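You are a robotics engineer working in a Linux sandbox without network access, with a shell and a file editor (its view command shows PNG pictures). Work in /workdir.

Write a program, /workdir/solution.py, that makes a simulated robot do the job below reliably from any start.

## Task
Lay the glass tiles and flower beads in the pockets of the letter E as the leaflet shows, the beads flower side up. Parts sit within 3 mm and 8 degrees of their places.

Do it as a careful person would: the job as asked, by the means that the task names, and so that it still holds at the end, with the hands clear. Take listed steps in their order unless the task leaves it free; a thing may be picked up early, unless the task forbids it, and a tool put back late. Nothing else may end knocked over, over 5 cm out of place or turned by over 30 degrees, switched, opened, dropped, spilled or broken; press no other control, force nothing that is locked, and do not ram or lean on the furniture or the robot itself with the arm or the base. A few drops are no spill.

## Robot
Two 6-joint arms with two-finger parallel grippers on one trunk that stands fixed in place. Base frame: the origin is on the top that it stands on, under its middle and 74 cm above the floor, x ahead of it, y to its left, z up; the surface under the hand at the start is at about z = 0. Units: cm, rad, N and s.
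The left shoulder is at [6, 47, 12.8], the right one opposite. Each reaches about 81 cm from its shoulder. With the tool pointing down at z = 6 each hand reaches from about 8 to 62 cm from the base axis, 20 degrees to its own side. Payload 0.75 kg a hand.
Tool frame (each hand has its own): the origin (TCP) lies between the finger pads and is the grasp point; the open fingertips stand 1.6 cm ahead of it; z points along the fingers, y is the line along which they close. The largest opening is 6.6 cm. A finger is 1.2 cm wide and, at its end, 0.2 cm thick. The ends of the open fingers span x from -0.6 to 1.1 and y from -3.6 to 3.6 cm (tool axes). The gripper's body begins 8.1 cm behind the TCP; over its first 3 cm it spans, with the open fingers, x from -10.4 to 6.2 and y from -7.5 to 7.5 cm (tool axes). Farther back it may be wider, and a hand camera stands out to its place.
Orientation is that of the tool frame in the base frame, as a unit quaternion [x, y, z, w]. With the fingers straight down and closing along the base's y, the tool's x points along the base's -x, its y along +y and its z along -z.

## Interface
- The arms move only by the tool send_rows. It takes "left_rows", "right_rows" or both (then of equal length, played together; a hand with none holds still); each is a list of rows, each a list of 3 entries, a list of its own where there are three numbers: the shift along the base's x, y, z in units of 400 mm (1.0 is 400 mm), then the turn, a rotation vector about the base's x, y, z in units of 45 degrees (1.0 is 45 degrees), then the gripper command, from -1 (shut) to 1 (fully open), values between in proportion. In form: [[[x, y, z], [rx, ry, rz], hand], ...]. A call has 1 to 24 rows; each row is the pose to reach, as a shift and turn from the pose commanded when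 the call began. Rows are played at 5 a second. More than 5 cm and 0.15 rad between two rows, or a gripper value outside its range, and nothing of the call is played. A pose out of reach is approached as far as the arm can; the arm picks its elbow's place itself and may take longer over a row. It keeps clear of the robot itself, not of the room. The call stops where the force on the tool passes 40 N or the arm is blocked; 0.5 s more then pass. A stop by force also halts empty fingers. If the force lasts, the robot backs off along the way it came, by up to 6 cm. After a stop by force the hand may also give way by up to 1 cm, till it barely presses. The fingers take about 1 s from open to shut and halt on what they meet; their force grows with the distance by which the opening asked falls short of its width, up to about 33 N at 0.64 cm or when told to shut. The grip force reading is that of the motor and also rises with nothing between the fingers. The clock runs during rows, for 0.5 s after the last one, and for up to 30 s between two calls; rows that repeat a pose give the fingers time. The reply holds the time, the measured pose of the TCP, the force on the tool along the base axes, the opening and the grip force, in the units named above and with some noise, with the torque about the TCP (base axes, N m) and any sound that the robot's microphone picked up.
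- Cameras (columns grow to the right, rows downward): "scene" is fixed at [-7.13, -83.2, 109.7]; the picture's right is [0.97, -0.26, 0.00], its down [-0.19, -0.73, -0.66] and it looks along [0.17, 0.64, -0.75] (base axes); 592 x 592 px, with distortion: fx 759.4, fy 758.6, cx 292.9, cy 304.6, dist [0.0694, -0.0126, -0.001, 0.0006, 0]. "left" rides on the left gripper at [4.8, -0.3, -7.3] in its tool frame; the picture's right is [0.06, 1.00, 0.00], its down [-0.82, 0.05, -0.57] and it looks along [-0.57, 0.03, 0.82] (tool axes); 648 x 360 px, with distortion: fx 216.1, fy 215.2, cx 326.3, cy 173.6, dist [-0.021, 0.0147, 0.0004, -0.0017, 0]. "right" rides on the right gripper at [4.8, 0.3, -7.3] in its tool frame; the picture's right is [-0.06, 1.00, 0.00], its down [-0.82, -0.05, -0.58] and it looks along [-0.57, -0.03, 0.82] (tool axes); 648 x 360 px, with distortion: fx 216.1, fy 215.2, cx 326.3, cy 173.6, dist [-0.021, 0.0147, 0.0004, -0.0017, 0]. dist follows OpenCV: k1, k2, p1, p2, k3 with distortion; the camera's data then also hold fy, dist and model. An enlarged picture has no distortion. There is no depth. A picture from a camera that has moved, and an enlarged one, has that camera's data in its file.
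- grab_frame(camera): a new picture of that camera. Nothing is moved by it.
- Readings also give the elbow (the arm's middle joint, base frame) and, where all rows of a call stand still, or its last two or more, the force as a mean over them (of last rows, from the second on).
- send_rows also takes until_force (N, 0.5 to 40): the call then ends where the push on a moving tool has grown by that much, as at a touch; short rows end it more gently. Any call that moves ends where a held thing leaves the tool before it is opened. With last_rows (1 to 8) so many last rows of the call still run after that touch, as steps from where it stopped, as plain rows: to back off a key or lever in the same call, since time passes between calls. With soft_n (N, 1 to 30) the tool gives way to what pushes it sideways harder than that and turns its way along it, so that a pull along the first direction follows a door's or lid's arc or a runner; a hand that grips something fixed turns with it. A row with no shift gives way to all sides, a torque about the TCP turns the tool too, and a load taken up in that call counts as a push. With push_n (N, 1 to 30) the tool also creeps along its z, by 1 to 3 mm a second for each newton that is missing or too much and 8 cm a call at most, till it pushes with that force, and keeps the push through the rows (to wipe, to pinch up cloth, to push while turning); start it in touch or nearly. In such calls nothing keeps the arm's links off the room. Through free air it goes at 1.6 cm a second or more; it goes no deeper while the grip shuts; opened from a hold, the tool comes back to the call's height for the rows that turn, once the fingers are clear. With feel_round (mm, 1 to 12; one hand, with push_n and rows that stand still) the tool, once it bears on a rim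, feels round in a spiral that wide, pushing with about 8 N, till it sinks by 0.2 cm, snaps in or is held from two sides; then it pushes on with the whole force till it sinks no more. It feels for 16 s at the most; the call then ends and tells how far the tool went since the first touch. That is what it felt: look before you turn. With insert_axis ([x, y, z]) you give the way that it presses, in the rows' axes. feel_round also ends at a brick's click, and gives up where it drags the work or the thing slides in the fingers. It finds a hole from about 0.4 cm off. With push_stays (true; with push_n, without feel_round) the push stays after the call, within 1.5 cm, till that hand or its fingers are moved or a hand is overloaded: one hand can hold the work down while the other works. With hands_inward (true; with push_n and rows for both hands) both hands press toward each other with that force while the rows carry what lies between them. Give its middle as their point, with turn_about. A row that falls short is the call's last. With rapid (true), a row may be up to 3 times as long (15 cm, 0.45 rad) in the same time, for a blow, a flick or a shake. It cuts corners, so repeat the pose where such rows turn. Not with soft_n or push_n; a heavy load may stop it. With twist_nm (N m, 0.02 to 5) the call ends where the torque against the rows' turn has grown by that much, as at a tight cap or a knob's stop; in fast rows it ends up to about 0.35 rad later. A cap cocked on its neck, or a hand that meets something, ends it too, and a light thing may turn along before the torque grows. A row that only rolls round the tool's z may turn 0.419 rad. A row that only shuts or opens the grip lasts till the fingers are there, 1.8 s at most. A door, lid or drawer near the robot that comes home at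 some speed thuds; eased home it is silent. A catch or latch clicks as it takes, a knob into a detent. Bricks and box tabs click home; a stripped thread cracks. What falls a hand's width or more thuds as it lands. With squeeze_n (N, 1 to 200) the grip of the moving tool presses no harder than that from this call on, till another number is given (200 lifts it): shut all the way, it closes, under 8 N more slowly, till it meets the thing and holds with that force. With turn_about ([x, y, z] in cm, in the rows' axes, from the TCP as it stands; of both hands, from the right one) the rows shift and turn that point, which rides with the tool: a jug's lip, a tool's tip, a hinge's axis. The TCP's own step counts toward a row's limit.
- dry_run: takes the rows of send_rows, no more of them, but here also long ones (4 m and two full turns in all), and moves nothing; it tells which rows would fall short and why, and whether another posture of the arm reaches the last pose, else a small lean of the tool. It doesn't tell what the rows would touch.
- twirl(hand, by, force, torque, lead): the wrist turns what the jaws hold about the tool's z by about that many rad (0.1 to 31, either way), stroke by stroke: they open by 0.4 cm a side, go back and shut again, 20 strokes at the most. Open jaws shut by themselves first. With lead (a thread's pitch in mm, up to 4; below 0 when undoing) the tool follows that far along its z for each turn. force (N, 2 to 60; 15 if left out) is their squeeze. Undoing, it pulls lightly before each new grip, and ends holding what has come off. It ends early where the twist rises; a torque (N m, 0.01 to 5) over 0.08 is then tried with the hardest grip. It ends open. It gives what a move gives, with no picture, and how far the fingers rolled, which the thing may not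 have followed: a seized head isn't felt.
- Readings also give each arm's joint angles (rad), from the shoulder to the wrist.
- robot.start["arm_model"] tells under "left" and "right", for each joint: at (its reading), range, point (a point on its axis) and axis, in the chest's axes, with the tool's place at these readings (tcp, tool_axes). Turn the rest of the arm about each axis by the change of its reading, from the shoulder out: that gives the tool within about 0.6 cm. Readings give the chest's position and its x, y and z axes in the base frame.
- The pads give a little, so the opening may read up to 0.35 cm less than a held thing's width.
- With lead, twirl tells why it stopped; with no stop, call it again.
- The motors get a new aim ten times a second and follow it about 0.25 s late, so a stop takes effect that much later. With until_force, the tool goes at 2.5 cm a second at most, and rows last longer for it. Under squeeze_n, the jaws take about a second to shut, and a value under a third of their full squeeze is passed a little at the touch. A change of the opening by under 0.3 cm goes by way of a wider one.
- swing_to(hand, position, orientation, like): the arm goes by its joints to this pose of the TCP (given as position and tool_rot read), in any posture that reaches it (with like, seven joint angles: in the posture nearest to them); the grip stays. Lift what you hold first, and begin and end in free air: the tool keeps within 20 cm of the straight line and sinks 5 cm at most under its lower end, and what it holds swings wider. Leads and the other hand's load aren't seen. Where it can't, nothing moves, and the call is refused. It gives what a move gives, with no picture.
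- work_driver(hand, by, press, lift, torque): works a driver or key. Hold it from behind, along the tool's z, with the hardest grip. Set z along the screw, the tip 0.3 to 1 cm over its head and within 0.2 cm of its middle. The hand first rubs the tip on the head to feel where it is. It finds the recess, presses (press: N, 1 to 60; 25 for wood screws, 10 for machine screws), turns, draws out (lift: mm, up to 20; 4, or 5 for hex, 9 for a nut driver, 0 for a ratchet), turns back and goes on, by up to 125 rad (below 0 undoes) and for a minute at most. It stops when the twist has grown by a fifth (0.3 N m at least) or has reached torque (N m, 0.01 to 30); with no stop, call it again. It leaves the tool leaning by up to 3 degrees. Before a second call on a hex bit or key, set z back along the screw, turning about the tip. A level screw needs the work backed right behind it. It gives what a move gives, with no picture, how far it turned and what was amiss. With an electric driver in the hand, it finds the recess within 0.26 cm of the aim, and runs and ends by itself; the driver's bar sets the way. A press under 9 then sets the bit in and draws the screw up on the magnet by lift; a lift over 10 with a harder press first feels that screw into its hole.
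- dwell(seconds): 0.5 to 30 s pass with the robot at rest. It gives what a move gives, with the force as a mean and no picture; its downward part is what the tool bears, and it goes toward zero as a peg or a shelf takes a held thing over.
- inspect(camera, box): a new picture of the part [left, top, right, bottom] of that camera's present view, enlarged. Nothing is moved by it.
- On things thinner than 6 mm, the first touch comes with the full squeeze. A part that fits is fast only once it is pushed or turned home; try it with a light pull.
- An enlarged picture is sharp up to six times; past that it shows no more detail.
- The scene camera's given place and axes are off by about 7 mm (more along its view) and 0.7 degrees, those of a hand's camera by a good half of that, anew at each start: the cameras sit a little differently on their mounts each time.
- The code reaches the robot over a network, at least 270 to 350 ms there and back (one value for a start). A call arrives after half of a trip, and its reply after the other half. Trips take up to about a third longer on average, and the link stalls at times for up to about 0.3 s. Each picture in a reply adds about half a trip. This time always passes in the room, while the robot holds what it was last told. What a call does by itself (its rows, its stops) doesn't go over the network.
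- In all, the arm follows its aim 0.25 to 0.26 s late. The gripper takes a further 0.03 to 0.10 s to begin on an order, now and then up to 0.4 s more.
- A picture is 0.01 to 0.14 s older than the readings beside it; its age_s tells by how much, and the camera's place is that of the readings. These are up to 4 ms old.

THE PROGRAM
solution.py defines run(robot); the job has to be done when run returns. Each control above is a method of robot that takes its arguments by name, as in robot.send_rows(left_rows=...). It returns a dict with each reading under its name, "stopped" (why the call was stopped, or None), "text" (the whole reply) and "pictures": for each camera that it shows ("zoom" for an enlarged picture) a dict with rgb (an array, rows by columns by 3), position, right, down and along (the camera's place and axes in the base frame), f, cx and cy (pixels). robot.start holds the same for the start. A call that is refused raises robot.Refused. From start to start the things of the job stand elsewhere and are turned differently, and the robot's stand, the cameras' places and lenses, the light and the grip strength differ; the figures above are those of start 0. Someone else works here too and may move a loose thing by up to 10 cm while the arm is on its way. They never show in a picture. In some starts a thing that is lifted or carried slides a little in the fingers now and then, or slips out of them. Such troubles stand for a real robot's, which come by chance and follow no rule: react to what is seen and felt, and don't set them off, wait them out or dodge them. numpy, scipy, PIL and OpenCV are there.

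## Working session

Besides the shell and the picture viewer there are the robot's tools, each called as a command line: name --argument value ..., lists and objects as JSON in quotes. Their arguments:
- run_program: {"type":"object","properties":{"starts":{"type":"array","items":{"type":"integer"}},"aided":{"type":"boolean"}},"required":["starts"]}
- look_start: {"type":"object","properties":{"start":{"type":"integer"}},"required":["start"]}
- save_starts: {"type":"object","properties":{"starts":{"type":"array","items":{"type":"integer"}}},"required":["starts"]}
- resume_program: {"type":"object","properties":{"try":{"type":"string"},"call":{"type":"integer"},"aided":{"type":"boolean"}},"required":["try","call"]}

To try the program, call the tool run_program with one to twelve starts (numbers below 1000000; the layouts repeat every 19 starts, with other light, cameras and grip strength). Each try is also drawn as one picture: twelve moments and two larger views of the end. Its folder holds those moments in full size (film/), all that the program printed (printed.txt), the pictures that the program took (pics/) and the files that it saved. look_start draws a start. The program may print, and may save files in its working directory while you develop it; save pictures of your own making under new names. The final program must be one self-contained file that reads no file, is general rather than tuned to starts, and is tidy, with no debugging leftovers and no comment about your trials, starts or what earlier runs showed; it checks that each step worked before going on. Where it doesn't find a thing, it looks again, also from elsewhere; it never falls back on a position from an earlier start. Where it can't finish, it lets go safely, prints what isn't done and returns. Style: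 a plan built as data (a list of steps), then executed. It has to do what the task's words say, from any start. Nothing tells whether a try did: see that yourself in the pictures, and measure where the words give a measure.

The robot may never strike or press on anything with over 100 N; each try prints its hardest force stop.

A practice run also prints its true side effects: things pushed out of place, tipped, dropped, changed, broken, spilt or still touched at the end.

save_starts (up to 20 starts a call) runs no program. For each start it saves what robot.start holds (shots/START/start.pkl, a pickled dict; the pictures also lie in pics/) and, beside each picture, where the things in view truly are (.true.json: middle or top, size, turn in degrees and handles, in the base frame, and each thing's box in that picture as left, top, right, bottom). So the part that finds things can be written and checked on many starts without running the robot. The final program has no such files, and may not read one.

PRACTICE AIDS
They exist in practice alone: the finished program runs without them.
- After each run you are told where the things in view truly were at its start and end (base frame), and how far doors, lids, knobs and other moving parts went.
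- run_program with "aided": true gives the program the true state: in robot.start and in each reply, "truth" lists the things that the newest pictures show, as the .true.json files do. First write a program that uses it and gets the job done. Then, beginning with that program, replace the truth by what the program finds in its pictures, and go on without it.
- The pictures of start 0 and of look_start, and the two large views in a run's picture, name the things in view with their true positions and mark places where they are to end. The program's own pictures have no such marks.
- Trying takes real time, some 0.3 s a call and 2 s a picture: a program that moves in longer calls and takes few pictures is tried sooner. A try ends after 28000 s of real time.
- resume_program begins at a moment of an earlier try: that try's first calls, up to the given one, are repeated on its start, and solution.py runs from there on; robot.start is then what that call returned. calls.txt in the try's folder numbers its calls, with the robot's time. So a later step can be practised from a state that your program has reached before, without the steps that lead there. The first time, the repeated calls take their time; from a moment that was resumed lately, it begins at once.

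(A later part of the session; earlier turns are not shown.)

View /workdir/pics/v.png

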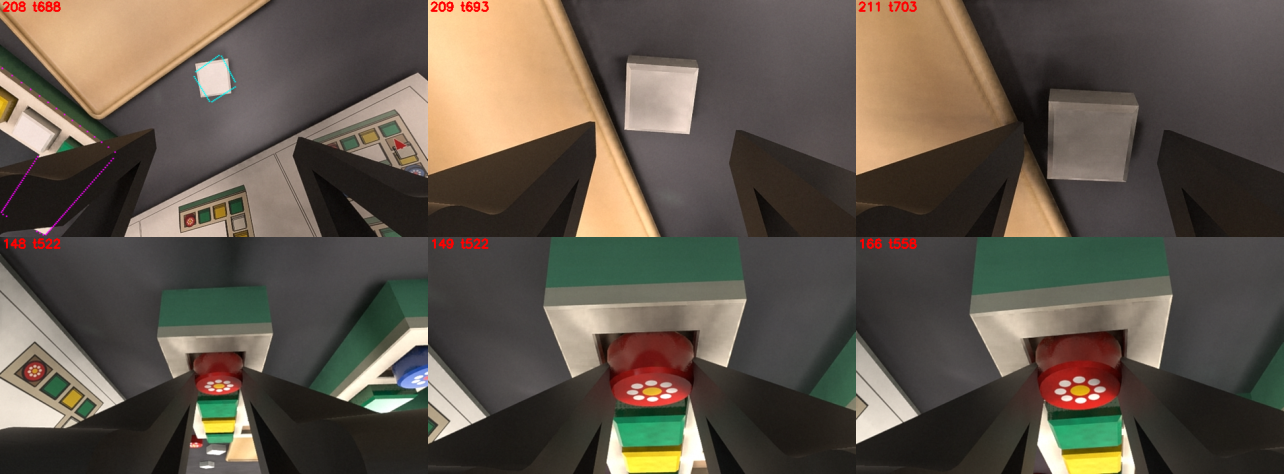

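```bash
cd /workdir && ls && wc -l dev/p*.py && cat dev/p0_head.py dev/p1_geom.py dev/p2_vision.py
```

```text
a1.py
a2.py
a3.py
a4.py
a5.py
build.py
dev
m1.py
mont.py
pics
push.py
rep.py
runs
shots
solution.py
start0
   14 dev/p0_head.py
   76 dev/p1_geom.py
  135 dev/p2_vision.py
  106 dev/p3_models.py
  179 dev/p3b_parts.py
  220 dev/p4_arm.py
  169 dev/p5_table.py
  481 dev/p6_job.py
   44 dev/p9_dev.py
 1424 total
"""Lay the tiles and flower beads into the pockets of the letter E.

Lengths are in cm, angles in rad, and poses are 4 x 4 matrices.
"""
from collections import namedtuple
from functools import lru_cache, partial
from itertools import product

import cv2
import numpy as np
from numpy.linalg import inv, norm
from scipy.optimize import least_squares, linear_sum_assignment
from scipy.spatial.transform import Rotation


# ------------------------------------------------------------------ geometry

def pose(rot=np.eye(3), at=(0, 0, 0)):
    T = np.eye(4)
    T[:3, :3], T[:3, 3] = rot, at
    return T


def shift(x=0.0, y=0.0, z=0.0):
    return pose(at=(x, y, z))


def carry(T, points):
    return np.asarray(points, float) @ T[:3, :3].T + T[:3, 3]


def rot_y(a):
    return np.array([[np.cos(a), 0, np.sin(a)], [0, 1, 0], [-np.sin(a), 0, np.cos(a)]])


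def rot_z(a):
    return np.array([[np.cos(a), -np.sin(a), 0], [np.sin(a), np.cos(a), 0], [0, 0, 1]])


def rotvec(R):
    return Rotation.from_matrix(R).as_rotvec()


def twist(v):
    """The pose of a shift v[:3] and a rotation vector v[3:]."""
    return pose(Rotation.from_rotvec(v[3:]).as_matrix(), v[:3])


def untwist(T):
    return np.r_[T[:3, 3], rotvec(T[:3, :3])]


def wrap(a, period=2 * np.pi):
    return (a + period / 2) % period - period / 2


def yaw_of(T):
    return np.arctan2(-T[0, 1], T[1, 1])


def tilt_of(T):
    return np.arccos(np.clip(T[2, 2], -1, 1))


def flat(x, y, z, yaw):
    return pose(rot_z(yaw), (x, y, z))


def level(T, z=None):
    return flat(T[0, 3], T[1, 3], T[2, 3] if z is None else z, yaw_of(T))


def apart(a, b):
    """The level distance between two poses."""
    return norm((a - b)[:2, 3])


def turned_like(T, yaw, period):
    """The same pose of a symmetric thing, with its frame turned as near as can be to a yaw."""
    return T @ flat(0, 0, 0, period * np.round(wrap(yaw - yaw_of(T)) / period))


def pointing(at, yaw, lean=0.0):
    """A hand pointing down; with a lean it points towards its yaw and away from its camera."""
    return pose(rot_z(yaw) @ rot_y(np.pi - lean), at)


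def grid(*axes):
    return np.stack(np.meshgrid(*axes, indexing='ij'), -1).reshape(-1, len(axes))


# ------------------------------------------------------------------ pictures and edge fitting

class Picture:
    """An undistorted picture with the pose of its camera."""

    def __init__(self, data):
        self.rgb = np.ascontiguousarray(data['rgb'])
        self.f, self.centre = data['f'], np.array([data['cx'], data['cy']])
        axes = np.array([data['right'], data['down'], data['along']]).T
        self.pose = pose(Rotation.from_matrix(axes).as_matrix(), data['position'])
        self.soft = cv2.GaussianBlur(self.rgb.astype(np.float32) + 15, (0, 0), 0.8)
        self.log, self.fingers = np.log(self.soft), []

    def pixels(self, points):
        """Pixels of points that are given in the camera's frame."""
        return points[..., :2] / np.maximum(points[..., 2:], 0.5) * self.f + self.centre

    def grounded(self, T, z):
        """A pose in the camera's frame, moved along the line of sight to a known height and levelled."""
        sight = self.pose[:3, :3] @ T[:3, 3]
        return flat(*self.pose[:3, 3] + sight * (z - self.pose[2, 3]) / sight[2], yaw_of(self.pose @ T))

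    def inside(self, uv, border=3):
        high, wide = self.rgb.shape[:2]
        return ((uv >= border) & (uv < [wide - border, high - border])).all(-1)

    def mask(self, bodies, grow=0):
        """Pixels covered by convex bodies, each given by its corners in the camera's frame."""
        mask = np.zeros(self.rgb.shape[:2], np.uint8)
        for corners in bodies:
            if corners[:, 2].min() > 0.5:
                cv2.fillConvexPoly(mask, cv2.convexHull(np.round(self.pixels(corners)).astype(np.int32)), 1)
        return cv2.dilate(mask, np.ones((2 * grow + 1,) * 2, np.uint8))


def sample(image, uv):
    """Values of an image at an array of pixels."""
    rows = np.asarray(uv, np.float32).reshape(-1, 2)
    padded = np.resize(rows, (len(rows) // 512 + 1, 512, 2))
    values = cv2.remap(image, padded, None, cv2.INTER_LINEAR, borderMode=cv2.BORDER_REPLICATE)
    return values.reshape(-1, *image.shape[2:])[:len(rows)].reshape(*uv.shape[:-1], *image.shape[2:])


def along(corners, step, margin, closed=True):
    """Points on a polyline as rows of position and direction."""
    corners = np.asarray(corners, float)
    rows = []
    for a, b in zip(corners, np.roll(corners, -1, 0) if closed else corners[1:]):
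        length = norm(b - a)
        count = max(int(length / step), 1)
        spots = np.linspace(margin, length - margin, count) if count > 1 else [length / 2]
        rows += [np.r_[a + (b - a) * s / length, (b - a) / length] for s in spots]
    return np.array(rows)


def project_edges(pic, poses, edges):
    """Camera-frame points, pixels and picture normals of edge points, for one pose or many."""
    turn = np.swapaxes(poses[..., :3, :3], -1, -2)
    points = edges[:, :3] @ turn + poses[..., None, :3, 3]
    uv = pic.pixels(points)
    step = pic.pixels(points + 0.01 * edges[:, 3:] @ turn) - uv
    normal = step[..., ::-1] * [-1, 1] / (norm(step, axis=-1, keepdims=True) + 1e-9)
    return points, uv, normal


def contrast(before, after, sided):
    """Strength of an edge. A sided one must be brighter on its left; any other only has to differ."""
    step = before - after
    return 0.7 * step[..., 2] + 0.3 * step[..., 1] if sided else np.sqrt((step ** 2).mean(-1))


def nearby(T, spans, steps):
    """Poses round T, shifted along its x and y, raised along the line of sight and turned."""
    offsets = grid(*[np.arange(-int(span / step), int(span / step) + 1) * step for span, step in zip(spans, steps)])
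    sight = inv(T)[:3, 3]
    poses = np.tile(np.eye(4), (len(offsets), 1, 1))
    poses[:, :3, :3] = Rotation.from_euler('z', offsets[:, 3:]).as_matrix()
    poses[:, :3, 3] = offsets[:, :3] * [1, 1, 0] + offsets[:, 2:3] * sight / max(sight[2], 1)
    return T @ poses, offsets


def score_poses(pic, poses, edges, reach, cap, sided=False, hidden=None):
    """Mean edge strength, capped per point, for each of many poses in the camera's frame."""
    image = cv2.GaussianBlur(pic.log, (0, 0), 0.5 * reach)
    scores = []
    for first in range(0, len(poses), 2000):
        _, uv, normal = project_edges(pic, poses[first:first + 2000], edges)
        strength = contrast(sample(image, uv - reach * normal), sample(image, uv + reach * normal), sided)
        seen = pic.inside(uv) if hidden is None else pic.inside(uv) & (sample(hidden, uv) == 0)
        scores.append(np.where(seen, np.tanh(strength / cap), 0.2).mean(1))
    return np.concatenate(scores)


Fit = namedtuple('Fit', 'pose found share score')


def fit_edges(pic, start, model, sigma, ranges, floor, sided=False, hidden=None, prior=None):
    """Pull a model's pose in the camera's frame onto the picture's edges.

    model(pose) gives the edge points that face the camera. sigma says how far each of the six
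    freedoms, in the axes of the prior pose, is expected to stray from that pose.
    """
    T, prior = start, start if prior is None else prior
    stiffness = np.diag(1 / np.square(sigma))
    for reach in ranges:
        points, uv, normal = project_edges(pic, T, model(T))
        seen = pic.inside(uv) & (points[:, 2] > 1)
        if hidden is not None:
            seen &= sample(hidden, uv) == 0
        if seen.sum() < 8:
            return Fit(T, 0, 0.0, 0.0)
        points, uv, normal = points[seen], uv[seen], normal[seen]
        steps = np.arange(-reach - 1.5, reach + 1.6, 0.5)
        profile = sample(pic.soft, uv[:, None] + steps[:, None] * normal[:, None])
        profile /= profile.mean(1, keepdims=True)
        strength, steps = contrast(profile[:, :-4], profile[:, 4:], sided), steps[3:-3]
        low, mid, high = strength[:, :-2], strength[:, 1:-1], strength[:, 2:]
        peaks = np.where((mid >= low) & (mid >= high) & (mid > floor), np.tanh(mid / (4 * floor)) + 0.2 * mid, 0)
        best = np.arange(len(uv)), np.argmax(peaks * np.exp(-(steps / reach) ** 2), 1)
        bend = np.minimum(low[best] + high[best] - 2 * mid[best], -1e-6)
        offset = steps[best[1]] + np.clip(0.25 * (low[best] - high[best]) / bend, -0.25, 0.25)
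        found = peaks[best] > 0
        pull = pic.f / points[:, 2:] * np.c_[normal, -(normal * points[:, :2]).sum(1) / points[:, 2]]
        J = np.c_[pull @ prior[:3, :3], np.cross(points - T[:3, 3], pull) @ prior[:3, :3]]
        away, move = untwist(inv(prior) @ T), np.zeros(6)
        for width in (0.6, 0.4, 0.3, 0.25, 0.25):
            weight = found / (1 + ((offset - J @ move) / (width * reach)) ** 2) ** 2 / (0.4 * reach) ** 2
            information = J.T @ (J * weight[:, None]) + stiffness
            move = np.linalg.solve(information, J.T @ (weight * offset) - stiffness @ away)
        local = inv(prior) @ T
        T = prior @ pose(twist(move)[:3, :3] @ local[:3, :3], local[:3, 3] + move[:3])
    miss = np.where(found, np.abs(offset - J @ move), np.inf)
    return Fit(T, int((miss < 1).sum()), np.mean(miss < 1), np.mean(np.exp(-miss ** 2) * np.tanh(mid[best] / (3 * floor))))
```

```bash
cd /workdir && cat dev/p3_models.py dev/p3b_parts.py
```

```text
# ------------------------------------------------------------------ the letter

SQUARE = np.array([(-1, -1, 0), (1, -1, 0), (1, 1, 0), (-1, 1, 0)], float)
POCKETS = [(row, col) for row in range(7) for col in range(4) if col == 0 or row % 3 == 0]
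LETTER_TOP, POCKET_HALF, POCKET_DEPTH = 2.5, 1.2, 0.45
OUTLINE = np.array([(-6.6, -11.1, 0), (6.6, -11.1, 0), (6.6, -6.9, 0), (-2.4, -6.9, 0), (-2.4, -2.1, 0),
                    (6.6, -2.1, 0), (6.6, 2.1, 0), (-2.4, 2.1, 0), (-2.4, 6.9, 0), (6.6, 6.9, 0),
                    (6.6, 11.1, 0), (-6.6, 11.1, 0)])


def pocket_at(pocket):
    """The middle of a pocket's rim in the letter's frame, whose origin is the middle of its top."""
    return np.array([-4.5 + 3 * pocket[1], 9.0 - 3 * pocket[0], 0])


LETTER_BARS = [np.array([(x, y, z) for x in xs for y in ys for z in (-LETTER_TOP, 0)])
               for xs, ys in (((-6.6, -2.4), (-11.1, 11.1)), ((-6.6, 6.6), (-11.1, -6.9)),
                              ((-6.6, 6.6), (-2.1, 2.1)), ((-6.6, 6.6), (6.9, 11.1)))]
OUTER_EDGES = along(OUTLINE, 0.3, 0.2)
LETTER_EDGES = np.vstack([OUTER_EDGES] + [along(pocket_at(p) + POCKET_HALF * SQUARE[::-1], 0.3, 0.25) for p in POCKETS])


def letter_edges(T, filled):
    """The crisp edges: rims whose wall is turned away, and the end of the pale band on the outer walls."""
    camera = inv(T)[:3, 3]
    view = camera - LETTER_EDGES[:, :3]
    facing = (view * np.cross(LETTER_EDGES[:, 3:], [0, 0, 1])).sum(1) / norm(view, axis=1)
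    band = OUTER_EDGES[facing[:len(OUTER_EDGES)] > 0.2] - [0, 0, 0.55, 0, 0, 0]
    edges = np.vstack([LETTER_EDGES[facing < 0], band[::2]])
    for pocket in filled:
        for z in (0.1, 0.45, 0.8):
            sight = edges[:, :3] + (camera - edges[:, :3]) * (z - edges[:, 2:3]) / (camera[2] - edges[:, 2:3])
            edges = edges[np.abs(sight - pocket_at(pocket))[:, :2].max(1) > POCKET_HALF + 0.1]
    return edges


def fit_letter(pic, guess, doubt, hidden, filled=()):
    """The letter's pose in the camera's frame, looked for within doubt cm of a guess."""
    aim = inv(guess) @ pose(at=(0, -0.2 * guess[2, 3], guess[2, 3]))
    pivot = shift(*np.clip(aim[:2, 3], [-6, -10], [6, 10]))
    per_cm = pic.f / norm((guess @ pivot)[:3, 3])
    step, careful = max(0.2, doubt / 10), doubt > 0.7
    poses = nearby(guess @ pivot, (doubt, doubt, 0, 0.11 * careful), (step, step, 1, 0.05))[0] @ inv(pivot)
    edges = letter_edges(guess, filled)
    scores = score_poses(pic, poses, edges[::2], max(1.5, 0.8 * step * per_cm), 0.4, True, hidden)
    sigma = [2, 2, 1, 0.08, 0.08, 0.1] if careful else [1, 1, 0.5, 0.015, 0.015, 0.03]
    ranges = [max(least, r * per_cm) for least, r in ((3, 0.4), (3, 0.25), (3, 0.15), (3, 0.08), (2, 0), (2, 0))]
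    model = partial(letter_edges, filled=filled)
    fits = [fit_edges(pic, guess, model, sigma, ranges[2:], 0.1, True, hidden)]
    for _ in range(4 if careful else 1):
        start = poses[np.argmax(scores)]
        scores[norm(poses[:, :3, 3] - start[:3, 3], axis=1) < 0.6] = -1
        fits.append(fit_edges(pic, start, model, sigma, ranges, 0.1, True, hidden))
    return max(fits, key=lambda fit: fit.found * fit.share)


# ------------------------------------------------------------------ the leaflet
# It leans back on a prop. Its frame lies in the middle of its front edge, with x to its back.

LEAFLET_HALF, LEAFLET_DEEP, LEAFLET_HIGH, LEAFLET_RUN = 21.0, 19.3, 26.4, 15.25
LEAFLET = np.array([(0, 1, 0), (0, -1, 0), (LEAFLET_RUN, -1, LEAFLET_HIGH), (LEAFLET_RUN, 1, LEAFLET_HIGH),
                    (LEAFLET_DEEP, 1, 0), (LEAFLET_DEEP, -1, 0)]) * [1, LEAFLET_HALF, 1]


def fit_leaflet(pic, guess, doubt, hidden):
    """The leaflet's pose in the camera's frame, looked for within doubt cm of a guess."""
    edges, per_cm = along(LEAFLET[:4], 0.7, 0.5), pic.f / norm(guess[:3, 3])
    poses = nearby(guess, (doubt, doubt, 0, doubt / 50), (1.2, 1.5, 1, 0.05))[0]
    scores, fits = score_poses(pic, poses, edges[::3], per_cm, 0.6, True, hidden), []
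    ranges = [max(least, r * per_cm) for least, r in ((4, 1.8), (3, 1.0), (3, 0.5), (2, 0), (2, 0))]
    for _ in range(5):
        start = poses[np.argmax(scores)]
        scores[norm(poses[:, :3, 3] - start[:3, 3], axis=1) < 2.5] = -1
        fits.append(fit_edges(pic, start, lambda T: edges, [3, 3, 0.2, 0.01, 0.01, 0.1], ranges, 0.1, True, hidden))
    return max(fits, key=lambda fit: fit.found * fit.share)


# ------------------------------------------------------------------ the fingers
# The tip frame has the tool's axes and lies in the middle between the two fingertips.

TIP = shift(0.45, 0, 1.55)


def finger_outline(width):
    """Both fingertips' outline as the hand's camera sees it, with the background on the left."""
    line = np.array([(0.8, 0.81, -1.5), (0.5, 0.146, 0), (0.5, 0, 0), (-0.5, 0, 0), (-1.05, 0.156, -1.5)])
    line[:, 1] += width / 2 - 0.02
    return np.vstack([along(side, 0.08, 0.06, closed=False) for side in (line[::-1], line * [1, -1, 1])])


def finger_bodies(width):
    """Corners of the two fingers and their roots."""
    blade = [(x, y, 0) for x in (-0.5, 0.5) for y in (0, 0.15)] + [(x, y, -4.5) for x in (-2.15, 1.4) for y in (0.47, 2.2)]
    root = [(x, y, -4.4) for x in (-2.2, 1.0) for y in (0.5, 4.6)] + [(x, y, -6.2) for x in (-2.5, 1.4) for y in (0.5, 5)]
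    return [(np.array(body) + [0, width / 2, 0]) * [1, side, 1] for body in (blade, root) for side in (1, -1)]


def fit_fingers(pic, guess, width):
    """The tip frame in the camera's frame, from the fingertips' outline."""
    edges = finger_outline(width)
    spots = np.arange(-1.2, 1.21, 0.12)
    poses = np.array([shift(*g) @ guess for g in grid(spots, spots, spots[::2])])
    start = poses[np.argmax(score_poses(pic, poses, edges[::3], 0.012 * pic.f, 0.5, True))]
    return fit_edges(pic, start, lambda T: edges, [1, 1, 1, .004, .004, .006], (12, 8, 5, 3, 2), 0.08, True)



# ------------------------------------------------------------------ the parts

PART_HALF, PART_HIGH = 1.1, 1.2
HUES = {'red': 0, 'yellow': 48, 'green': 153, 'blue': 218, 'purple': 275}
BEADS = ('red', 'blue')


def circle(count):
    angles = (np.arange(count) + 0.5) * 2 * np.pi / count
    return np.c_[np.cos(angles), np.sin(angles), np.zeros(count)]


class Shape:
    """A prism with bevelled edges. Its frame lies in the middle of its underside; sunk in a pocket, it shows no foot."""

    def __init__(self, outline, bevel, margin, sunk=False):
        self.sunk = self if sunk else Shape(outline, bevel, margin, True)
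        self.round = len(outline) > 4
        self.period = np.pi / 4 if self.round else np.pi / 2
        shoulder, top = PART_HIGH - bevel, PART_HALF - bevel
        self.corners = np.vstack([outline * PART_HALF, outline * PART_HALF + [0, 0, PART_HIGH]])
        ring = along(outline, 0.12, margin)
        rings = [np.c_[ring[:, :3] * half + [0, 0, z], ring[:, 3:]]
                 for half, z in ((PART_HALF, shoulder if sunk else bevel), (PART_HALF, shoulder), (top, PART_HIGH))]
        side = np.cross(ring[:, 3:], [0, 0, 1])
        slope = (side + [0, 0, 1]) / np.sqrt(2)
        up = np.tile([0, 0, 1], (len(side), 1))
        foot, middle, rim = (ring[:, :3] for ring in rings)
        self.lines = np.c_[np.vstack(rings), np.vstack([side, slope, up])]
        self.skin = np.vstack([np.c_[0.3 * foot + 0.7 * middle, side], np.c_[(middle + rim) / 2, slope],
                               np.c_[rim * [0.8, 0.8, 1], up]])

    @staticmethod
    def facing(T, rows):
        """The rows of position and, last, face normal whose face is turned to the camera."""
        view = inv(T)[:3, 3] - rows[:, :3]
        return rows[(view * rows[:, -3:]).sum(1) > 0.12 * norm(view, axis=1)]

    def edges(self, T):
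        return self.facing(T, self.lines)[:, :6]

    def outline(self, T):
        """The edges that border on the background."""
        rings = self.lines.reshape(3, -1, 9)
        shown = ((inv(T)[:3, 3] - rings[..., :3]) * rings[..., 6:]).sum(-1) > 0
        return rings[np.argmax(shown, 0), np.arange(rings.shape[1]), :6]


TILE, BEAD = Shape(SQUARE, 0.135, 0.12), Shape(circle(48), 0.088, 0)


def shape_of(colour):
    return BEAD if colour in BEADS else TILE


def colour_of(rgb):
    """The colour of a set of pixels, judged by the most saturated: glare only bleaches. Wood gives None."""
    rgb = rgb.astype(float) + 12
    saturation = 1 - rgb.min(1) / rgb.max(1)
    strong = np.median((rgb / rgb.max(1, keepdims=True))[saturation >= np.quantile(saturation, 0.7)], 0)
    hue, saturation, _ = cv2.cvtColor(np.float32([[strong]]), cv2.COLOR_RGB2HSV)[0, 0]
    colour_of.last = hue, saturation  # DEV
    if saturation < (0.38 if 12 < hue < 70 else 0.2):
        return 'white'
    if 14 < hue < 41 and saturation < 0.68:
        return None
    return min(HUES, key=lambda name: abs(wrap(hue - HUES[name], 360)))


def part_colour(pic, T, shape, hidden):
    uv = pic.pixels(carry(T, shape.facing(T, shape.skin)[:, :3]))
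    uv = uv[pic.inside(uv) & (sample(hidden, uv) == 0)]
    return colour_of(sample(cv2.blur(pic.rgb, (2, 2)), uv)) if len(uv) > 10 else None


def petals(pic, T):
    """A complex number: how plainly eight petals show on a bead's top, and eight times their turn."""
    ring = circle(64)
    light = sample(pic.log, pic.pixels(carry(T, 0.48 * ring + [0, 0, PART_HIGH]))).mean(1)
    return np.mean(light * (ring[:, 0] + 1j * ring[:, 1]) ** 8)


def fit_part(pic, guess, shape, spans, sigma, hidden):
    """A part's pose in the camera's frame, looked for within spans (x, y, height, turn) of a guess."""
    per_cm = pic.f / norm(guess[:3, 3])
    turning = np.array([1, 1, 1, not shape.round])
    sigma = np.r_[sigma[:5], 1e-4 if shape.round else sigma[5]]
    steps = max(0.09, spans[0] / 9) * np.array([1, 1, 5, 1.2])
    poses, offsets = nearby(guess, spans * turning, steps)
    scores = np.zeros(len(poses))
    for turn in np.unique(offsets[:, 3]):
        same = offsets[:, 3] == turn
        scores[same] = score_poses(pic, poses[same], shape.outline(guess @ flat(0, 0, 0, turn))[::2],
                                   max(1.5, steps[0] * per_cm), 0.4, hidden=hidden)
    fine, fits = max(1.0, 0.03 * per_cm), []
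    for _ in range(3):
        best = np.argmax(scores)
        scores[np.abs((offsets - offsets[best]) / steps).max(1) < 1.5] = -1
        close, shifts = nearby(poses[best], np.minimum(1.01 * steps, np.add(spans, 0.01)) * turning, steps / [3, 3, 3, 2])
        marks = score_poses(pic, close, shape.edges(poses[best])[::2], 1.3 * fine, 0.2, hidden=hidden)
        for height in np.unique(shifts[:, 2]):
            start = close[np.argmax(np.where(shifts[:, 2] == height, marks, -1))]
            fits.append(fit_edges(pic, start, shape.edges, sigma, (2 * fine, 2, 2), 0.02, hidden=hidden))
    return max(fits, key=lambda fit: fit.score)


# ------------------------------------------------------------------ searching the table

class Overview:
    """A picture laid out on a level plane over the table, with the cells that it shows clearly."""

    def __init__(self, pic, z, cell, hidden):
        xs, ys = np.arange(-16, 72, cell), np.arange(-64, 64, cell)
        self.cell, self.points = cell, grid(xs, ys, [z]).reshape(len(xs), len(ys), 3)
        local = carry(inv(pic.pose), self.points)
        uv, distance = pic.pixels(local), norm(local, axis=-1)
        self.seen = (pic.inside(uv) & (local[..., 2] > 1) & (sample(hidden, uv) == 0)
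                     & (pic.pose[2, 3] - z > 0.36 * distance) & (pic.f > 4 * distance))
        self.soft = sample(pic.soft, uv)

    def disc(self, radius):
        return cv2.getStructuringElement(cv2.MORPH_ELLIPSE, (2 * round(radius / self.cell) + 1,) * 2)

    def shows(self, xy, radius):
        return bool(self.seen[norm(self.points[..., :2] - xy[:2], axis=-1) < radius].all())

    def spots(self):
        """Places and colours of the part-sized patches that differ from the ground all round them."""
        log = np.log(cv2.blur(self.soft, (round(1.0 / self.cell),) * 2))
        solid = cv2.erode(self.seen.astype(np.uint8), self.disc(0.6)) > 0
        light = log.mean(-1)
        tint, steps = log - light[..., None], []
        for step in np.round(circle(16)[:, :2] * 2.6 / self.cell).astype(int):
            beside = [np.roll(layer, step, (0, 1)) for layer in (tint, light, solid)]
            change = norm(tint - beside[0], axis=-1) + 0.5 * np.maximum(light - beside[1], 0)
            steps.append(np.where(beside[2], change, np.inf))
        steps = np.sort(steps, 0)
        standing_out = np.where(solid & np.isfinite(steps[9]), steps[2], 0)
        count, labels = cv2.connectedComponents((standing_out > 0.16).astype(np.uint8))
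        found = []
        for label in range(1, count):
            strength = standing_out[labels == label].max()
            patch = (labels == label) & (standing_out > 0.5 * strength)
            middle, area = self.points[patch].mean(0), patch.sum() * self.cell ** 2
            near = self.soft[self.seen & (norm(self.points - middle, axis=-1) < 1.1)] - 15
            colour = colour_of(near) if area > 1.2 and len(near) else None
            if colour and (colour != 'white' or (strength > 0.2 and 2.2 < area < 8 and np.median(near) > 90)):
                found.append((middle[:2], colour))
        return found

    def plain(self, xy):
        """Whether the ground round a place is in view and all of one kind."""
        near = norm(self.points[..., :2] - xy, axis=-1) < 3.0
        log = np.log(cv2.blur(self.soft, (3, 3))[near])
        return bool(self.seen[near].all() and np.ptp(log - log.mean(1, keepdims=True), axis=0).max() < 0.12)


def letter_guesses(pic, hidden):
    """The likeliest poses of the letter in a picture, at any place and turn."""
    view = Overview(pic, LETTER_TOP, 0.3, hidden)
    pale, seen = np.log(view.soft[..., 2]), view.seen.astype(np.float32)
    detail = [cv2.GaussianBlur(pale * seen, (0, 0), size) / (cv2.GaussianBlur(seen, (0, 0), size) + 1e-6) for size in (1, 5)]
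    image = (np.tanh((detail[0] - detail[1]) / 0.2) * seen).astype(np.float32)
    guesses = []
    for yaw in np.radians(np.arange(0, 360, 4)):
        drawing = np.zeros((95, 95), np.float32)
        for corners, shade in [(OUTLINE, 1)] + [(pocket_at(p) + POCKET_HALF * SQUARE, 0.3) for p in POCKETS]:
            cells = (corners @ rot_z(yaw).T)[:, 1::-1] / view.cell + 47
            cv2.fillPoly(drawing, [np.round(16 * cells).astype(np.int32)], shade, shift=4)
        match = cv2.filter2D(image, -1, cv2.GaussianBlur(drawing, (0, 0), 1) - cv2.GaussianBlur(drawing, (0, 0), 5))
        best = np.unravel_index(np.argmax(match), match.shape)
        guesses.append((match[best], flat(*view.points[best], yaw)))
    chosen = []
    for _, guess in sorted(guesses, key=lambda pair: -pair[0]):
        if all(np.abs(untwist(inv(guess) @ other) * [1, 1, 1, 9, 9, 9]).max() > 1.5 for other in chosen):
            chosen.append(guess)
    return chosen[:4]
```

```bash
cd /workdir && cat dev/p4_arm.py dev/p5_table.py
```

```text
# ------------------------------------------------------------------ the arms

UPPER_ARM, FOREARM, HAND, ELBOW_BEND = 30.59, 30.0, 19.97, 0.196
JOINT_LOW = np.array([-2.9, -1.7, ELBOW_BEND + 0.3, -2.9, 0.3, -2.9])
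JOINT_HIGH = np.array([2.9, 1.19, 3.05, 2.9, 2.15, 2.9])
USUAL_ERRORS = np.array([0.008, 0.008, 0.008, 0.025, 0.025, 0.07, 0.1, 0.1, 0.1, 0.006, 0.006, 0.006])
WIDEST, SHUT = 6.6, 0.0
WIDE_BOX, CLOSE_BOX = [114, 0, 534, 233], [204, 60, 444, 193]


class Trouble(Exception):
    """Something did not go as planned, and the step has to be taken afresh."""


def between(a, b, longest):
    """Evenly spaced poses after a, up to b."""
    move, turn = b[:3, 3] - a[:3, 3], rotvec(b[:3, :3] @ a[:3, :3].T)
    count = int(max(norm(move) / longest, norm(turn) / 0.148)) + 1
    return [pose(Rotation.from_rotvec(turn * s).as_matrix() @ a[:3, :3], a[:3, 3] + move * s)
            for s in np.arange(1, count + 1) / count]


class Arm:
    """One arm. Poses are those of the tip frame, corrected by the arm's calibration."""

    def __init__(self, robot, side):
        self.robot, self.side, self.sign = robot, side, 1 if side == 'right' else -1
        self.reading = robot.start
        model, chest = robot.start['arm_model'][side], np.array(robot.start['chest position'])
        self.shoulder = chest + model['point'][1]
        tool = pose(Rotation.from_matrix(np.transpose(model['tool_axes'])).as_matrix(), chest + model['tcp'])
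        self.tool_in_camera = inv(Picture(robot.start['pictures'][side]).pose) @ tool
        self.tip_in_camera = self.tool_in_camera @ TIP
        self.errors = np.zeros(12)
        self.slack = np.zeros(6)
        self.aimed_axes = tool[:3, :3]
        self.opening = WIDEST

    # kinematics

    def forward(self, q):
        waist, upper, fore = rot_z(self.sign * q[0]), q[1] + ELBOW_BEND, q[1] + q[2]
        R = waist @ rot_y(fore) @ rot_z(self.sign * q[3]) @ rot_y(q[4]) @ rot_z(self.sign * q[5])
        wrist = UPPER_ARM * rot_y(upper)[:, 2] + FOREARM * rot_y(fore)[:, 2]
        return pose(R, self.shoulder + waist @ wrist + HAND * R[:, 2])

    def joints(self, tool):
        x, y, z = wrist = tool[:3, 3] - HAND * tool[:3, 2] - self.shoulder
        waist = np.arctan2(y, x)
        elbow = np.arccos(np.clip((wrist @ wrist - UPPER_ARM ** 2 - FOREARM ** 2) / (2 * UPPER_ARM * FOREARM), -1, 1))
        upper = np.arctan2(np.hypot(x, y), z) - np.arctan2(FOREARM * np.sin(elbow), UPPER_ARM + FOREARM * np.cos(elbow))
        M = (rot_z(waist) @ rot_y(upper + elbow)).T @ tool[:3, :3]
        return np.array([self.sign * waist, upper - ELBOW_BEND, elbow + ELBOW_BEND, self.sign * np.arctan2(M[1, 2], M[0, 2]),
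                         np.arccos(np.clip(M[2, 2], -1, 1)), self.sign * np.arctan2(M[2, 1], -M[2, 0])])

    def tip_from(self, tool, errors=None):
        """Where the fingertips truly are when the tool is read at this pose."""
        errors = self.errors if errors is None else errors
        q = self.joints(tool)
        return self.forward(q + errors[:6]) @ inv(self.forward(q)) @ tool @ TIP @ twist(errors[6:])

    def tool_for(self, tip):
        tool = tip @ inv(TIP)
        for _ in range(3):
            tool = tip @ inv(self.tip_from(tool)) @ tool
        return tool

    def strain(self, tip):
        """How awkward a pose is: it grows as the arm stretches and the wrist rolls. Out of reach it is infinite."""
        q = self.joints(tip @ inv(TIP)) - self.errors[:6]
        if np.any((q < JOINT_LOW) | (q > JOINT_HIGH)):
            return np.inf
        return 4 * max(0, JOINT_LOW[2] + 0.35 - q[2]) + 0.15 * q[5] ** 2 + 0.3 * q[3] ** 2

    def polar(self, tip):
        """A pose as distance and bearing from the shoulder, height, turn from that bearing, and lean."""
        x, y = (tip[:3, 3] - self.shoulder)[:2]
        axis = rot_z(-yaw_of(tip)) @ tip[:3, 2]
        bearing = np.arctan2(y, x)
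        return np.array([np.hypot(x, y), bearing, tip[2, 3], wrap(yaw_of(tip) - bearing), np.arctan2(axis[0], -axis[2])])

    def from_polar(self, out, bearing, z, turn, lean):
        return pointing([*self.shoulder[:2] + out * rot_z(bearing)[:2, 0], z], bearing + turn, lean)

    # readings

    def tool(self):
        return pose(Rotation.from_quat(self.reading[self.side + '_tool_rot']).as_matrix(),
                    self.reading[self.side + '_position'])

    def tip(self):
        return self.tip_from(self.tool())

    def width(self):
        return self.reading[self.side + '_grip_width']

    def holding(self):
        return self.opening == SHUT and self.width() > 0.8

    def look(self, box):
        """An enlarged picture from the hand's camera."""
        pic = Picture(self.robot.inspect(camera=self.side, box=box)['pictures']['zoom'])
        pic.tool, pic.width = pic.pose @ self.tool_in_camera, self.width()
        keep(self.locate(pic), self)  # DEV
        return self.locate(pic)

    def locate(self, pic):
        """Give a picture of this hand's camera its calibrated pose."""
        pic.tip = self.tip_from(pic.tool)
        pic.pose = pic.tip @ inv(self.tip_in_camera)
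        pic.fingers = [carry(self.tip_in_camera, body) for body in finger_bodies(pic.width)]
        return pic

    def calibrate(self, views):
        """Fit the joints' errors to pairs of a tool reading and the letter's pose in the camera's frame."""
        def misses(x):
            letter = flat(x[12], x[13], LETTER_TOP, x[14])
            offs = [untwist(inv(letter) @ self.tip_from(tool, x[:12]) @ inv(self.tip_in_camera) @ seen) for tool, seen in views]
            return np.r_[(offs / np.array([0.08, 0.08, 0.05, 0.003, 0.003, 0.008])).ravel(), x[:12] / USUAL_ERRORS]
        first = self.tip_from(views[0][0]) @ inv(self.tip_in_camera) @ views[0][1]
        best = least_squares(misses, np.r_[self.errors, first[:2, 3], yaw_of(first)], x_scale=np.r_[USUAL_ERRORS, 1, 1, 0.1])
        log('calibrate', self.side, len(views), best.x[:6] * 1000, best.x[6:], np.abs(best.fun).max())  # DEV
        if np.abs(best.fun).max() > 6:
            return False
        self.errors = best.x[:12]
        return True

    # motion

    def dead_band(self, tool):
        """How far each joint trails its aim because of friction."""
        out = norm((tool[:3, 3] - self.shoulder)[:2])
        return np.array([2.2, 0.3 * out, 7.0, 2.5, 3.0, 2.0]) / 1000

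    def aim(self):
        return pose(self.aimed_axes, self.forward(self.joints(self.tool()) + self.slack)[:3, 3])

    def rows(self, aims):
        base, grip, rows, last = self.aim(), 2 * self.opening / WIDEST - 1, [], np.zeros(3)
        for T in aims:
            turn = rotvec(T[:3, :3] @ base[:3, :3].T)
            last = turn if norm(turn - last) < np.pi else turn * (1 - 2 * np.pi / norm(turn))
            rows.append([((T[:3, 3] - base[:3, 3]) / 40).tolist(), (last / (np.pi / 4)).tolist(), grip])
        return {self.side + '_rows': rows}

    def can_follow(self, tips):
        """Whether the robot can pass these poses without meeting itself."""
        picks = np.unique(np.linspace(0, len(tips) - 1, 24).round().astype(int))
        try:
            reply = self.robot.dry_run(**self.rows([self.tool_for(tips[k]) for k in picks]))
        except self.robot.Refused:
            return False
        if 'every row is in reach' not in reply['text']: log('dry', reply['text'][:300])  # DEV
        return 'every row is in reach' in reply['text']

    def send(self, aims, touching=False):
        """Play tool poses, and keep track of where in its dead band each joint stands."""
        before, last, slack = self.joints(self.tool()), self.aim(), self.slack
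        first = self.joints(last)
        self.reading = self.robot.send_rows(**self.rows(aims))
        DEV['clock'] = self.reading['clock']  # DEV
        band = self.dead_band(self.tool()) + 0.03 * touching
        if np.abs(self.joints(aims[-1]) - first).max() < 0.15:
            slack = np.clip(slack + self.joints(aims[-1]) - first - (self.joints(self.tool()) - before), -band, band)
        else:
            for a, b in zip([last] + aims, aims):
                slack = np.clip(slack + self.joints(b) - self.joints(a), -band, band)
        self.slack, self.aimed_axes = slack, aims[-1][:3, :3]
        short = np.abs(untwist(inv(aims[-1]) @ self.tool()) / [3, 3, 3, 0.09, 0.09, 0.09]).max() > 1
        if short or self.reading['stopped']:
            log('SHORT', untwist(inv(aims[-1]) @ self.tool()), self.reading['stopped'])  # DEV
            self.aimed_axes, self.slack = self.tool()[:3, :3], np.zeros(6)
            raise Trouble(self.reading['stopped'] or 'the hand did not get where it was sent')

    def step(self, tip, turn=False, touching=False):
        """A short straight move; without turn the hand keeps the axes that it was last told."""
        start, goal = self.aim(), self.tool_for(tip)
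        now = self.joints(self.tool())
        axes = goal[:3, :3] @ self.tool()[:3, :3].T @ start[:3, :3] if turn else start[:3, :3]
        band, aim, wanted = self.dead_band(goal), pose(axes, goal[:3, 3]), (goal @ TIP)[:3, 3]
        bias = now + self.slack - self.joints(start)
        miss = (self.forward(now) @ TIP)[:3, 3] - (self.tool() @ TIP)[:3, 3]
        trials = []
        for _ in range(40):
            asked = self.joints(aim) + bias
            short = wanted + miss - (self.forward(np.clip(now, asked - band, asked + band)) @ TIP)[:3, 3]
            trials.append((norm(short), aim))
            aim = pose(axes, np.clip(aim[:3, 3] + 0.8 * short, goal[:3, 3] - 2, goal[:3, 3] + 2))
        aim = min(trials, key=lambda trial: trial[0])[1]
        aims = between(start, aim, 1.5)[:23]
        self.send(aims + aims[-1:], touching)
        log('   step', (tip[:3, 3] - self.tip()[:3, 3]) * 10, 'turn' * bool(turn), 'touch' * bool(touching))  # DEV

    def settle(self, tip, across, up, tries):
        """Step until the fingertips are this near to their place."""
        for _ in range(tries):
            miss = tip[:3, 3] - self.tip()[:3, 3]
            if norm(miss[:2]) < across and abs(miss[2]) < up:
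                break
            self.step(tip)

    def follow(self, tips):
        """Move along a chain of tip poses."""
        aims = [self.tool_for(tip) for tip in tips + tips[-1:]]
        while aims:
            rows = [self.aim()]
            while aims and len(rows) < 22 and norm(rotvec(rows[-1][:3, :3] @ rows[0][:3, :3].T)) < 2.4:
                rows += between(rows[-1], aims.pop(0), 4.9)
            self.send(rows[1:25])

    def sweep(self, goal):
        """Swing straight to a polar pose, high above the table."""
        start = self.polar(self.tip())
        self.follow([self.from_polar(*start + share * (goal - start)) for share in np.linspace(0.1, 1, 10)])

    def grip(self, opening):
        self.opening = opening
        self.send([self.aim()] * 2, touching=True)


# ------------------------------------------------------------------ what stands on the table

GRIP_HEIGHT, CRUISE = 0.62, 5.8
ROBOT_BODY = [((0, 0, -9), (0, 0, 1), 4.6), ((0, 0, 5), (-12, 0, 56), 2.6),
              ((6, 47, 0), (6, 47, 13), 7.0), ((6, -47, 0), (6, -47, 13), 7.0)]


class Part:
    """A loose part. Until it is measured from close by, its turn is unknown and its colour a guess."""

    def __init__(self, colour, at):
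        self.colour, self.pose, self.measured, self.failures = colour, at, False, 0
        self.seen = self.arm = self.lean = None

    @property
    def shape(self):
        return shape_of(self.colour)

    def distance(self, xy):
        return norm(self.pose[:2, 3] - xy[:2])


@lru_cache
def hand_points(opening):
    """Points on the fingers and the gripper's body in the tip frame, and the room that each wants."""
    fingers = [(x, side * (opening / 2 + y), -back) for back in (0, 0.4, 0.9, 1.5, 2.2, 3, 4.5, 7) for side in (1, -1)
               for x in (-0.5 - 0.37 * back, 0, 0.5 + 0.2 * back) for y in (0.1 * back, 0.15 + 0.455 * back)]
    body = grid(np.linspace(-10.85, 5.75, 7), np.linspace(-7.5, 7.5, 5), [-9.65])
    points = np.vstack([fingers, body, body[::2] - [0, 0, 4], body[::2] * [0.7, 0.7, 2.3]])
    return points, np.minimum(0.3 - 0.12 * points[:, 2], 1.5)


def grip_pose(place, yaw, lean):
    """Where the fingertips go to hold a part whose underside is at this place."""
    centre = carry(place, [0, 0, PART_HIGH / 2])
    return pointing(centre + [0, 0, GRIP_HEIGHT - PART_HIGH / 2 + 0.4 * abs(np.sin(lean))], yaw, lean)


class Table:
    """What is known of the letter, the leaflet and the parts."""

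    def __init__(self):
        self.letter = self.leaflet = None
        self.loose, self.filled = [], []

    def seat(self, pocket):
        """The pose of a part that sits in a pocket."""
        return self.letter @ shift(*pocket_at(pocket) - [0, 0, POCKET_DEPTH])

    def room(self, spot):
        """The distance from a point on the table to the nearest part or to the letter."""
        beyond = np.maximum(np.abs(carry(inv(self.letter), spot))[:2] - OUTLINE.max(0)[:2], 0)
        return min([norm(beyond) + PART_HALF] + [part.distance(spot) for part in self.loose])

    def covered(self, pic, letter=True):
        """The pixels in which no loose part is looked for."""
        camera = inv(pic.pose)
        bodies = [carry(camera @ self.leaflet, LEAFLET + 0.7 * np.sign(LEAFLET - [5, 0, 0]))]
        bodies += [carry(camera, circle(12) * 5.0 + [0, 0, z]) for z in (0, 3, 6)]
        if letter:
            bodies += [carry(camera @ self.letter, bar + 0.3 * np.sign(bar - bar.mean(0))) for bar in LETTER_BARS]
            bodies += [carry(camera @ self.seat(pocket), 1.2 * TILE.corners) for pocket in self.filled]
        return pic.mask(bodies + pic.fingers, 3)

    def obstacles(self, but=None, letter=True):
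        """A function that tells how badly a hand lacks room: 0 not at all, 1 when it touches something."""
        boxes = [(self.letter @ shift(*bar.mean(0)), np.ptp(bar, axis=0) / 2) for bar in LETTER_BARS if letter]
        boxes += [(self.seat(pocket), (PART_HALF, PART_HALF, PART_HIGH)) for pocket in self.filled]
        boxes += [(part.pose, (PART_HALF, PART_HALF, PART_HIGH) if part.measured else (1.3, 1.3, 1.4))
                  for part in self.loose if part is not but]
        boxes.append((np.eye(4), (200, 200, 0)))
        frames, halves = np.array([inv(T) for T, _ in boxes]), np.array([half for _, half in boxes])
        slope = np.array([-LEAFLET_HIGH, LEAFLET_RUN]) / np.hypot(LEAFLET_HIGH, LEAFLET_RUN)
        leaflet = inv(self.leaflet)

        def lack(tip, opening):
            points, wanted = hand_points(opening)
            points = carry(tip, points)
            beyond = np.abs(points @ frames[:, :3, :3].transpose(0, 2, 1) + frames[:, None, :3, 3]) - halves[:, None]
            gaps = [(norm(np.maximum(beyond, 0), axis=-1) + np.minimum(beyond.max(-1), 0)).min(0)]
            x, y, z = carry(leaflet, points).T
            gaps.append(np.max([slope @ [x, z], np.abs(y) - LEAFLET_HALF, x - LEAFLET_DEEP, z - LEAFLET_HIGH], 0) - 0.5)
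            for a, b, radius in ROBOT_BODY:
                axis = np.subtract(b, a)
                foot = a + np.clip((points - a) @ axis / (axis @ axis), 0, 1)[:, None] * axis
                gaps.append(np.maximum(norm(points - foot, axis=1) - radius, -0.5 * wanted))
            return max(0, np.max(1 - np.min(gaps, 0) / wanted))
        return lack


# ------------------------------------------------------------------ choosing poses and routes

LEANS = {np.radians(degrees): cost for degrees, cost in
         ((0, 0), (12, 0.6), (-12, 0.7), (22, 1.5), (-22, 1.6), (32, 3.0), (-32, 3.0))}
RELAY_COST, NO_WAY = 6.0, 1000.0
Hold = namedtuple('Hold', 'cost arm tip lean opening')


def pose_cost(arm, tip, opening, lack):
    strain = max(arm.strain(tip), arm.strain(shift(z=max(CRUISE - tip[2, 3], 0)) @ tip))
    if np.isinf(strain):
        return np.inf
    tight = lack(tip, opening)
    return strain + 4 * tight ** 2 if tight < 1.7 else np.inf


def holds(arms, place, period, lack):
    """Every way to have the fingers round a part at this place, the easiest first."""
    found = []
    for arm, lean, turn in product(arms, LEANS, np.arange(0, 2 * np.pi - 0.01, period)):
        tip = grip_pose(place, yaw_of(place) + turn, lean)
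        cost, opening = pose_cost(arm, tip, 3.7, lack), 3.7
        if cost > 1.2 and np.isfinite(arm.strain(tip)):
            cost, opening = min((cost, opening), (pose_cost(arm, tip, 2.9, lack) + 0.6, 2.9))
        if np.isfinite(cost):
            found.append(Hold(cost + LEANS[lean] / 2, arm, tip, lean, opening))
    return sorted(found, key=lambda hold: hold.cost)


def pairs(picks, drops):
    """The picks and drops that suit each other, with their cost, the easiest first."""
    return sorted(((pick.cost + drop.cost, pick, drop) for pick, drop in product(picks, drops)
                   if pick.arm is drop.arm and pick.lean == drop.lean), key=lambda pair: pair[0])


def effort(picks, drops):
    """The cost of the best way from a place to a pocket, with or without a stop on the table."""
    if not picks or not drops:
        return NO_WAY
    return min([picks[0].cost + drops[0].cost + RELAY_COST] + [cost for cost, _, _ in pairs(picks, drops)[:1]])


def routes(arm, goal, lack):
    """Chains of poses to a goal: up, round the shoulder and down. The roomiest comes first."""
    start, end = arm.polar(arm.tip()), arm.polar(goal)
    near = norm((arm.tip() - goal)[:2, 3]) < 12
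    found = []
    for lift, (inner, outer) in product((0, 7, 15), ((0, 99), (22, 99), (22, 40), (26, 26))):
        raised = [np.r_[p[:2], max(p[2], CRUISE + lift), p[3:]] for p in (start, end)]
        drawn = [np.r_[np.clip(p[0], inner, outer), p[1:]] for p in raised]
        corners, chain, aloft = [start, raised[0], drawn[0], drawn[1], raised[1], end], [], []
        for leg, (a, b) in enumerate(zip(corners, corners[1:])):
            d = b - a
            size = max(norm([d[0], d[1] * max(a[0], b[0]), d[2]]) / 4.4, np.hypot(d[1] + d[3], d[4]) / 0.14)
            if size > 0.05:
                poses = [arm.from_polar(*a + d * s) for s in np.linspace(0, 1, int(size) + 2)[1:]]
                chain += poses + poses[-1:]
                aloft += poses if 0 < leg < 4 else []
        if all(np.isfinite(arm.strain(tip)) for tip in aloft):
            tight = max([lack(shift(z=-0.7) @ tip, max(arm.opening, 2.2)) for tip in aloft[:-1]], default=0)
            found.append((5 * tight + 0.02 * len(chain), chain[:-1] or [goal]))
            if tight == 0 and (near or len(found) > 3):
                break
    return [chain for cost, chain in sorted(found, key=lambda route: route[0]) if cost < 10]


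def viewpoints(arm, target, height, turn, lack):
    """Poses from which the hand's camera sees a point, the easiest first."""
    x, y = (target - arm.shoulder)[:2]
    found = []
    for lean, more, lift in product(np.radians([0, 15, -15, 30, -30]), (0, 0.5, -0.5, 1.2, -1.2, 2, -2), (0, 5)):
        hand = pointing([0, 0, height + lift], np.arctan2(y, x) + turn + more, lean)
        camera, sight = (hand @ inv(arm.tip_in_camera))[:3, 3], hand[:3, :3] @ [-0.2, 0, 1]
        tip = shift(*(target - camera - sight * (target[2] - camera[2]) / sight[2])) @ hand
        cost = pose_cost(arm, tip, WIDEST, lack) + 2 * abs(lean) + abs(more) + 0.15 * lift
        found.append((cost + 0.3 * max(0, 20 - arm.polar(tip)[0]), tip))
    return [view for view in sorted(found, key=lambda view: view[0]) if np.isfinite(view[0])]
```

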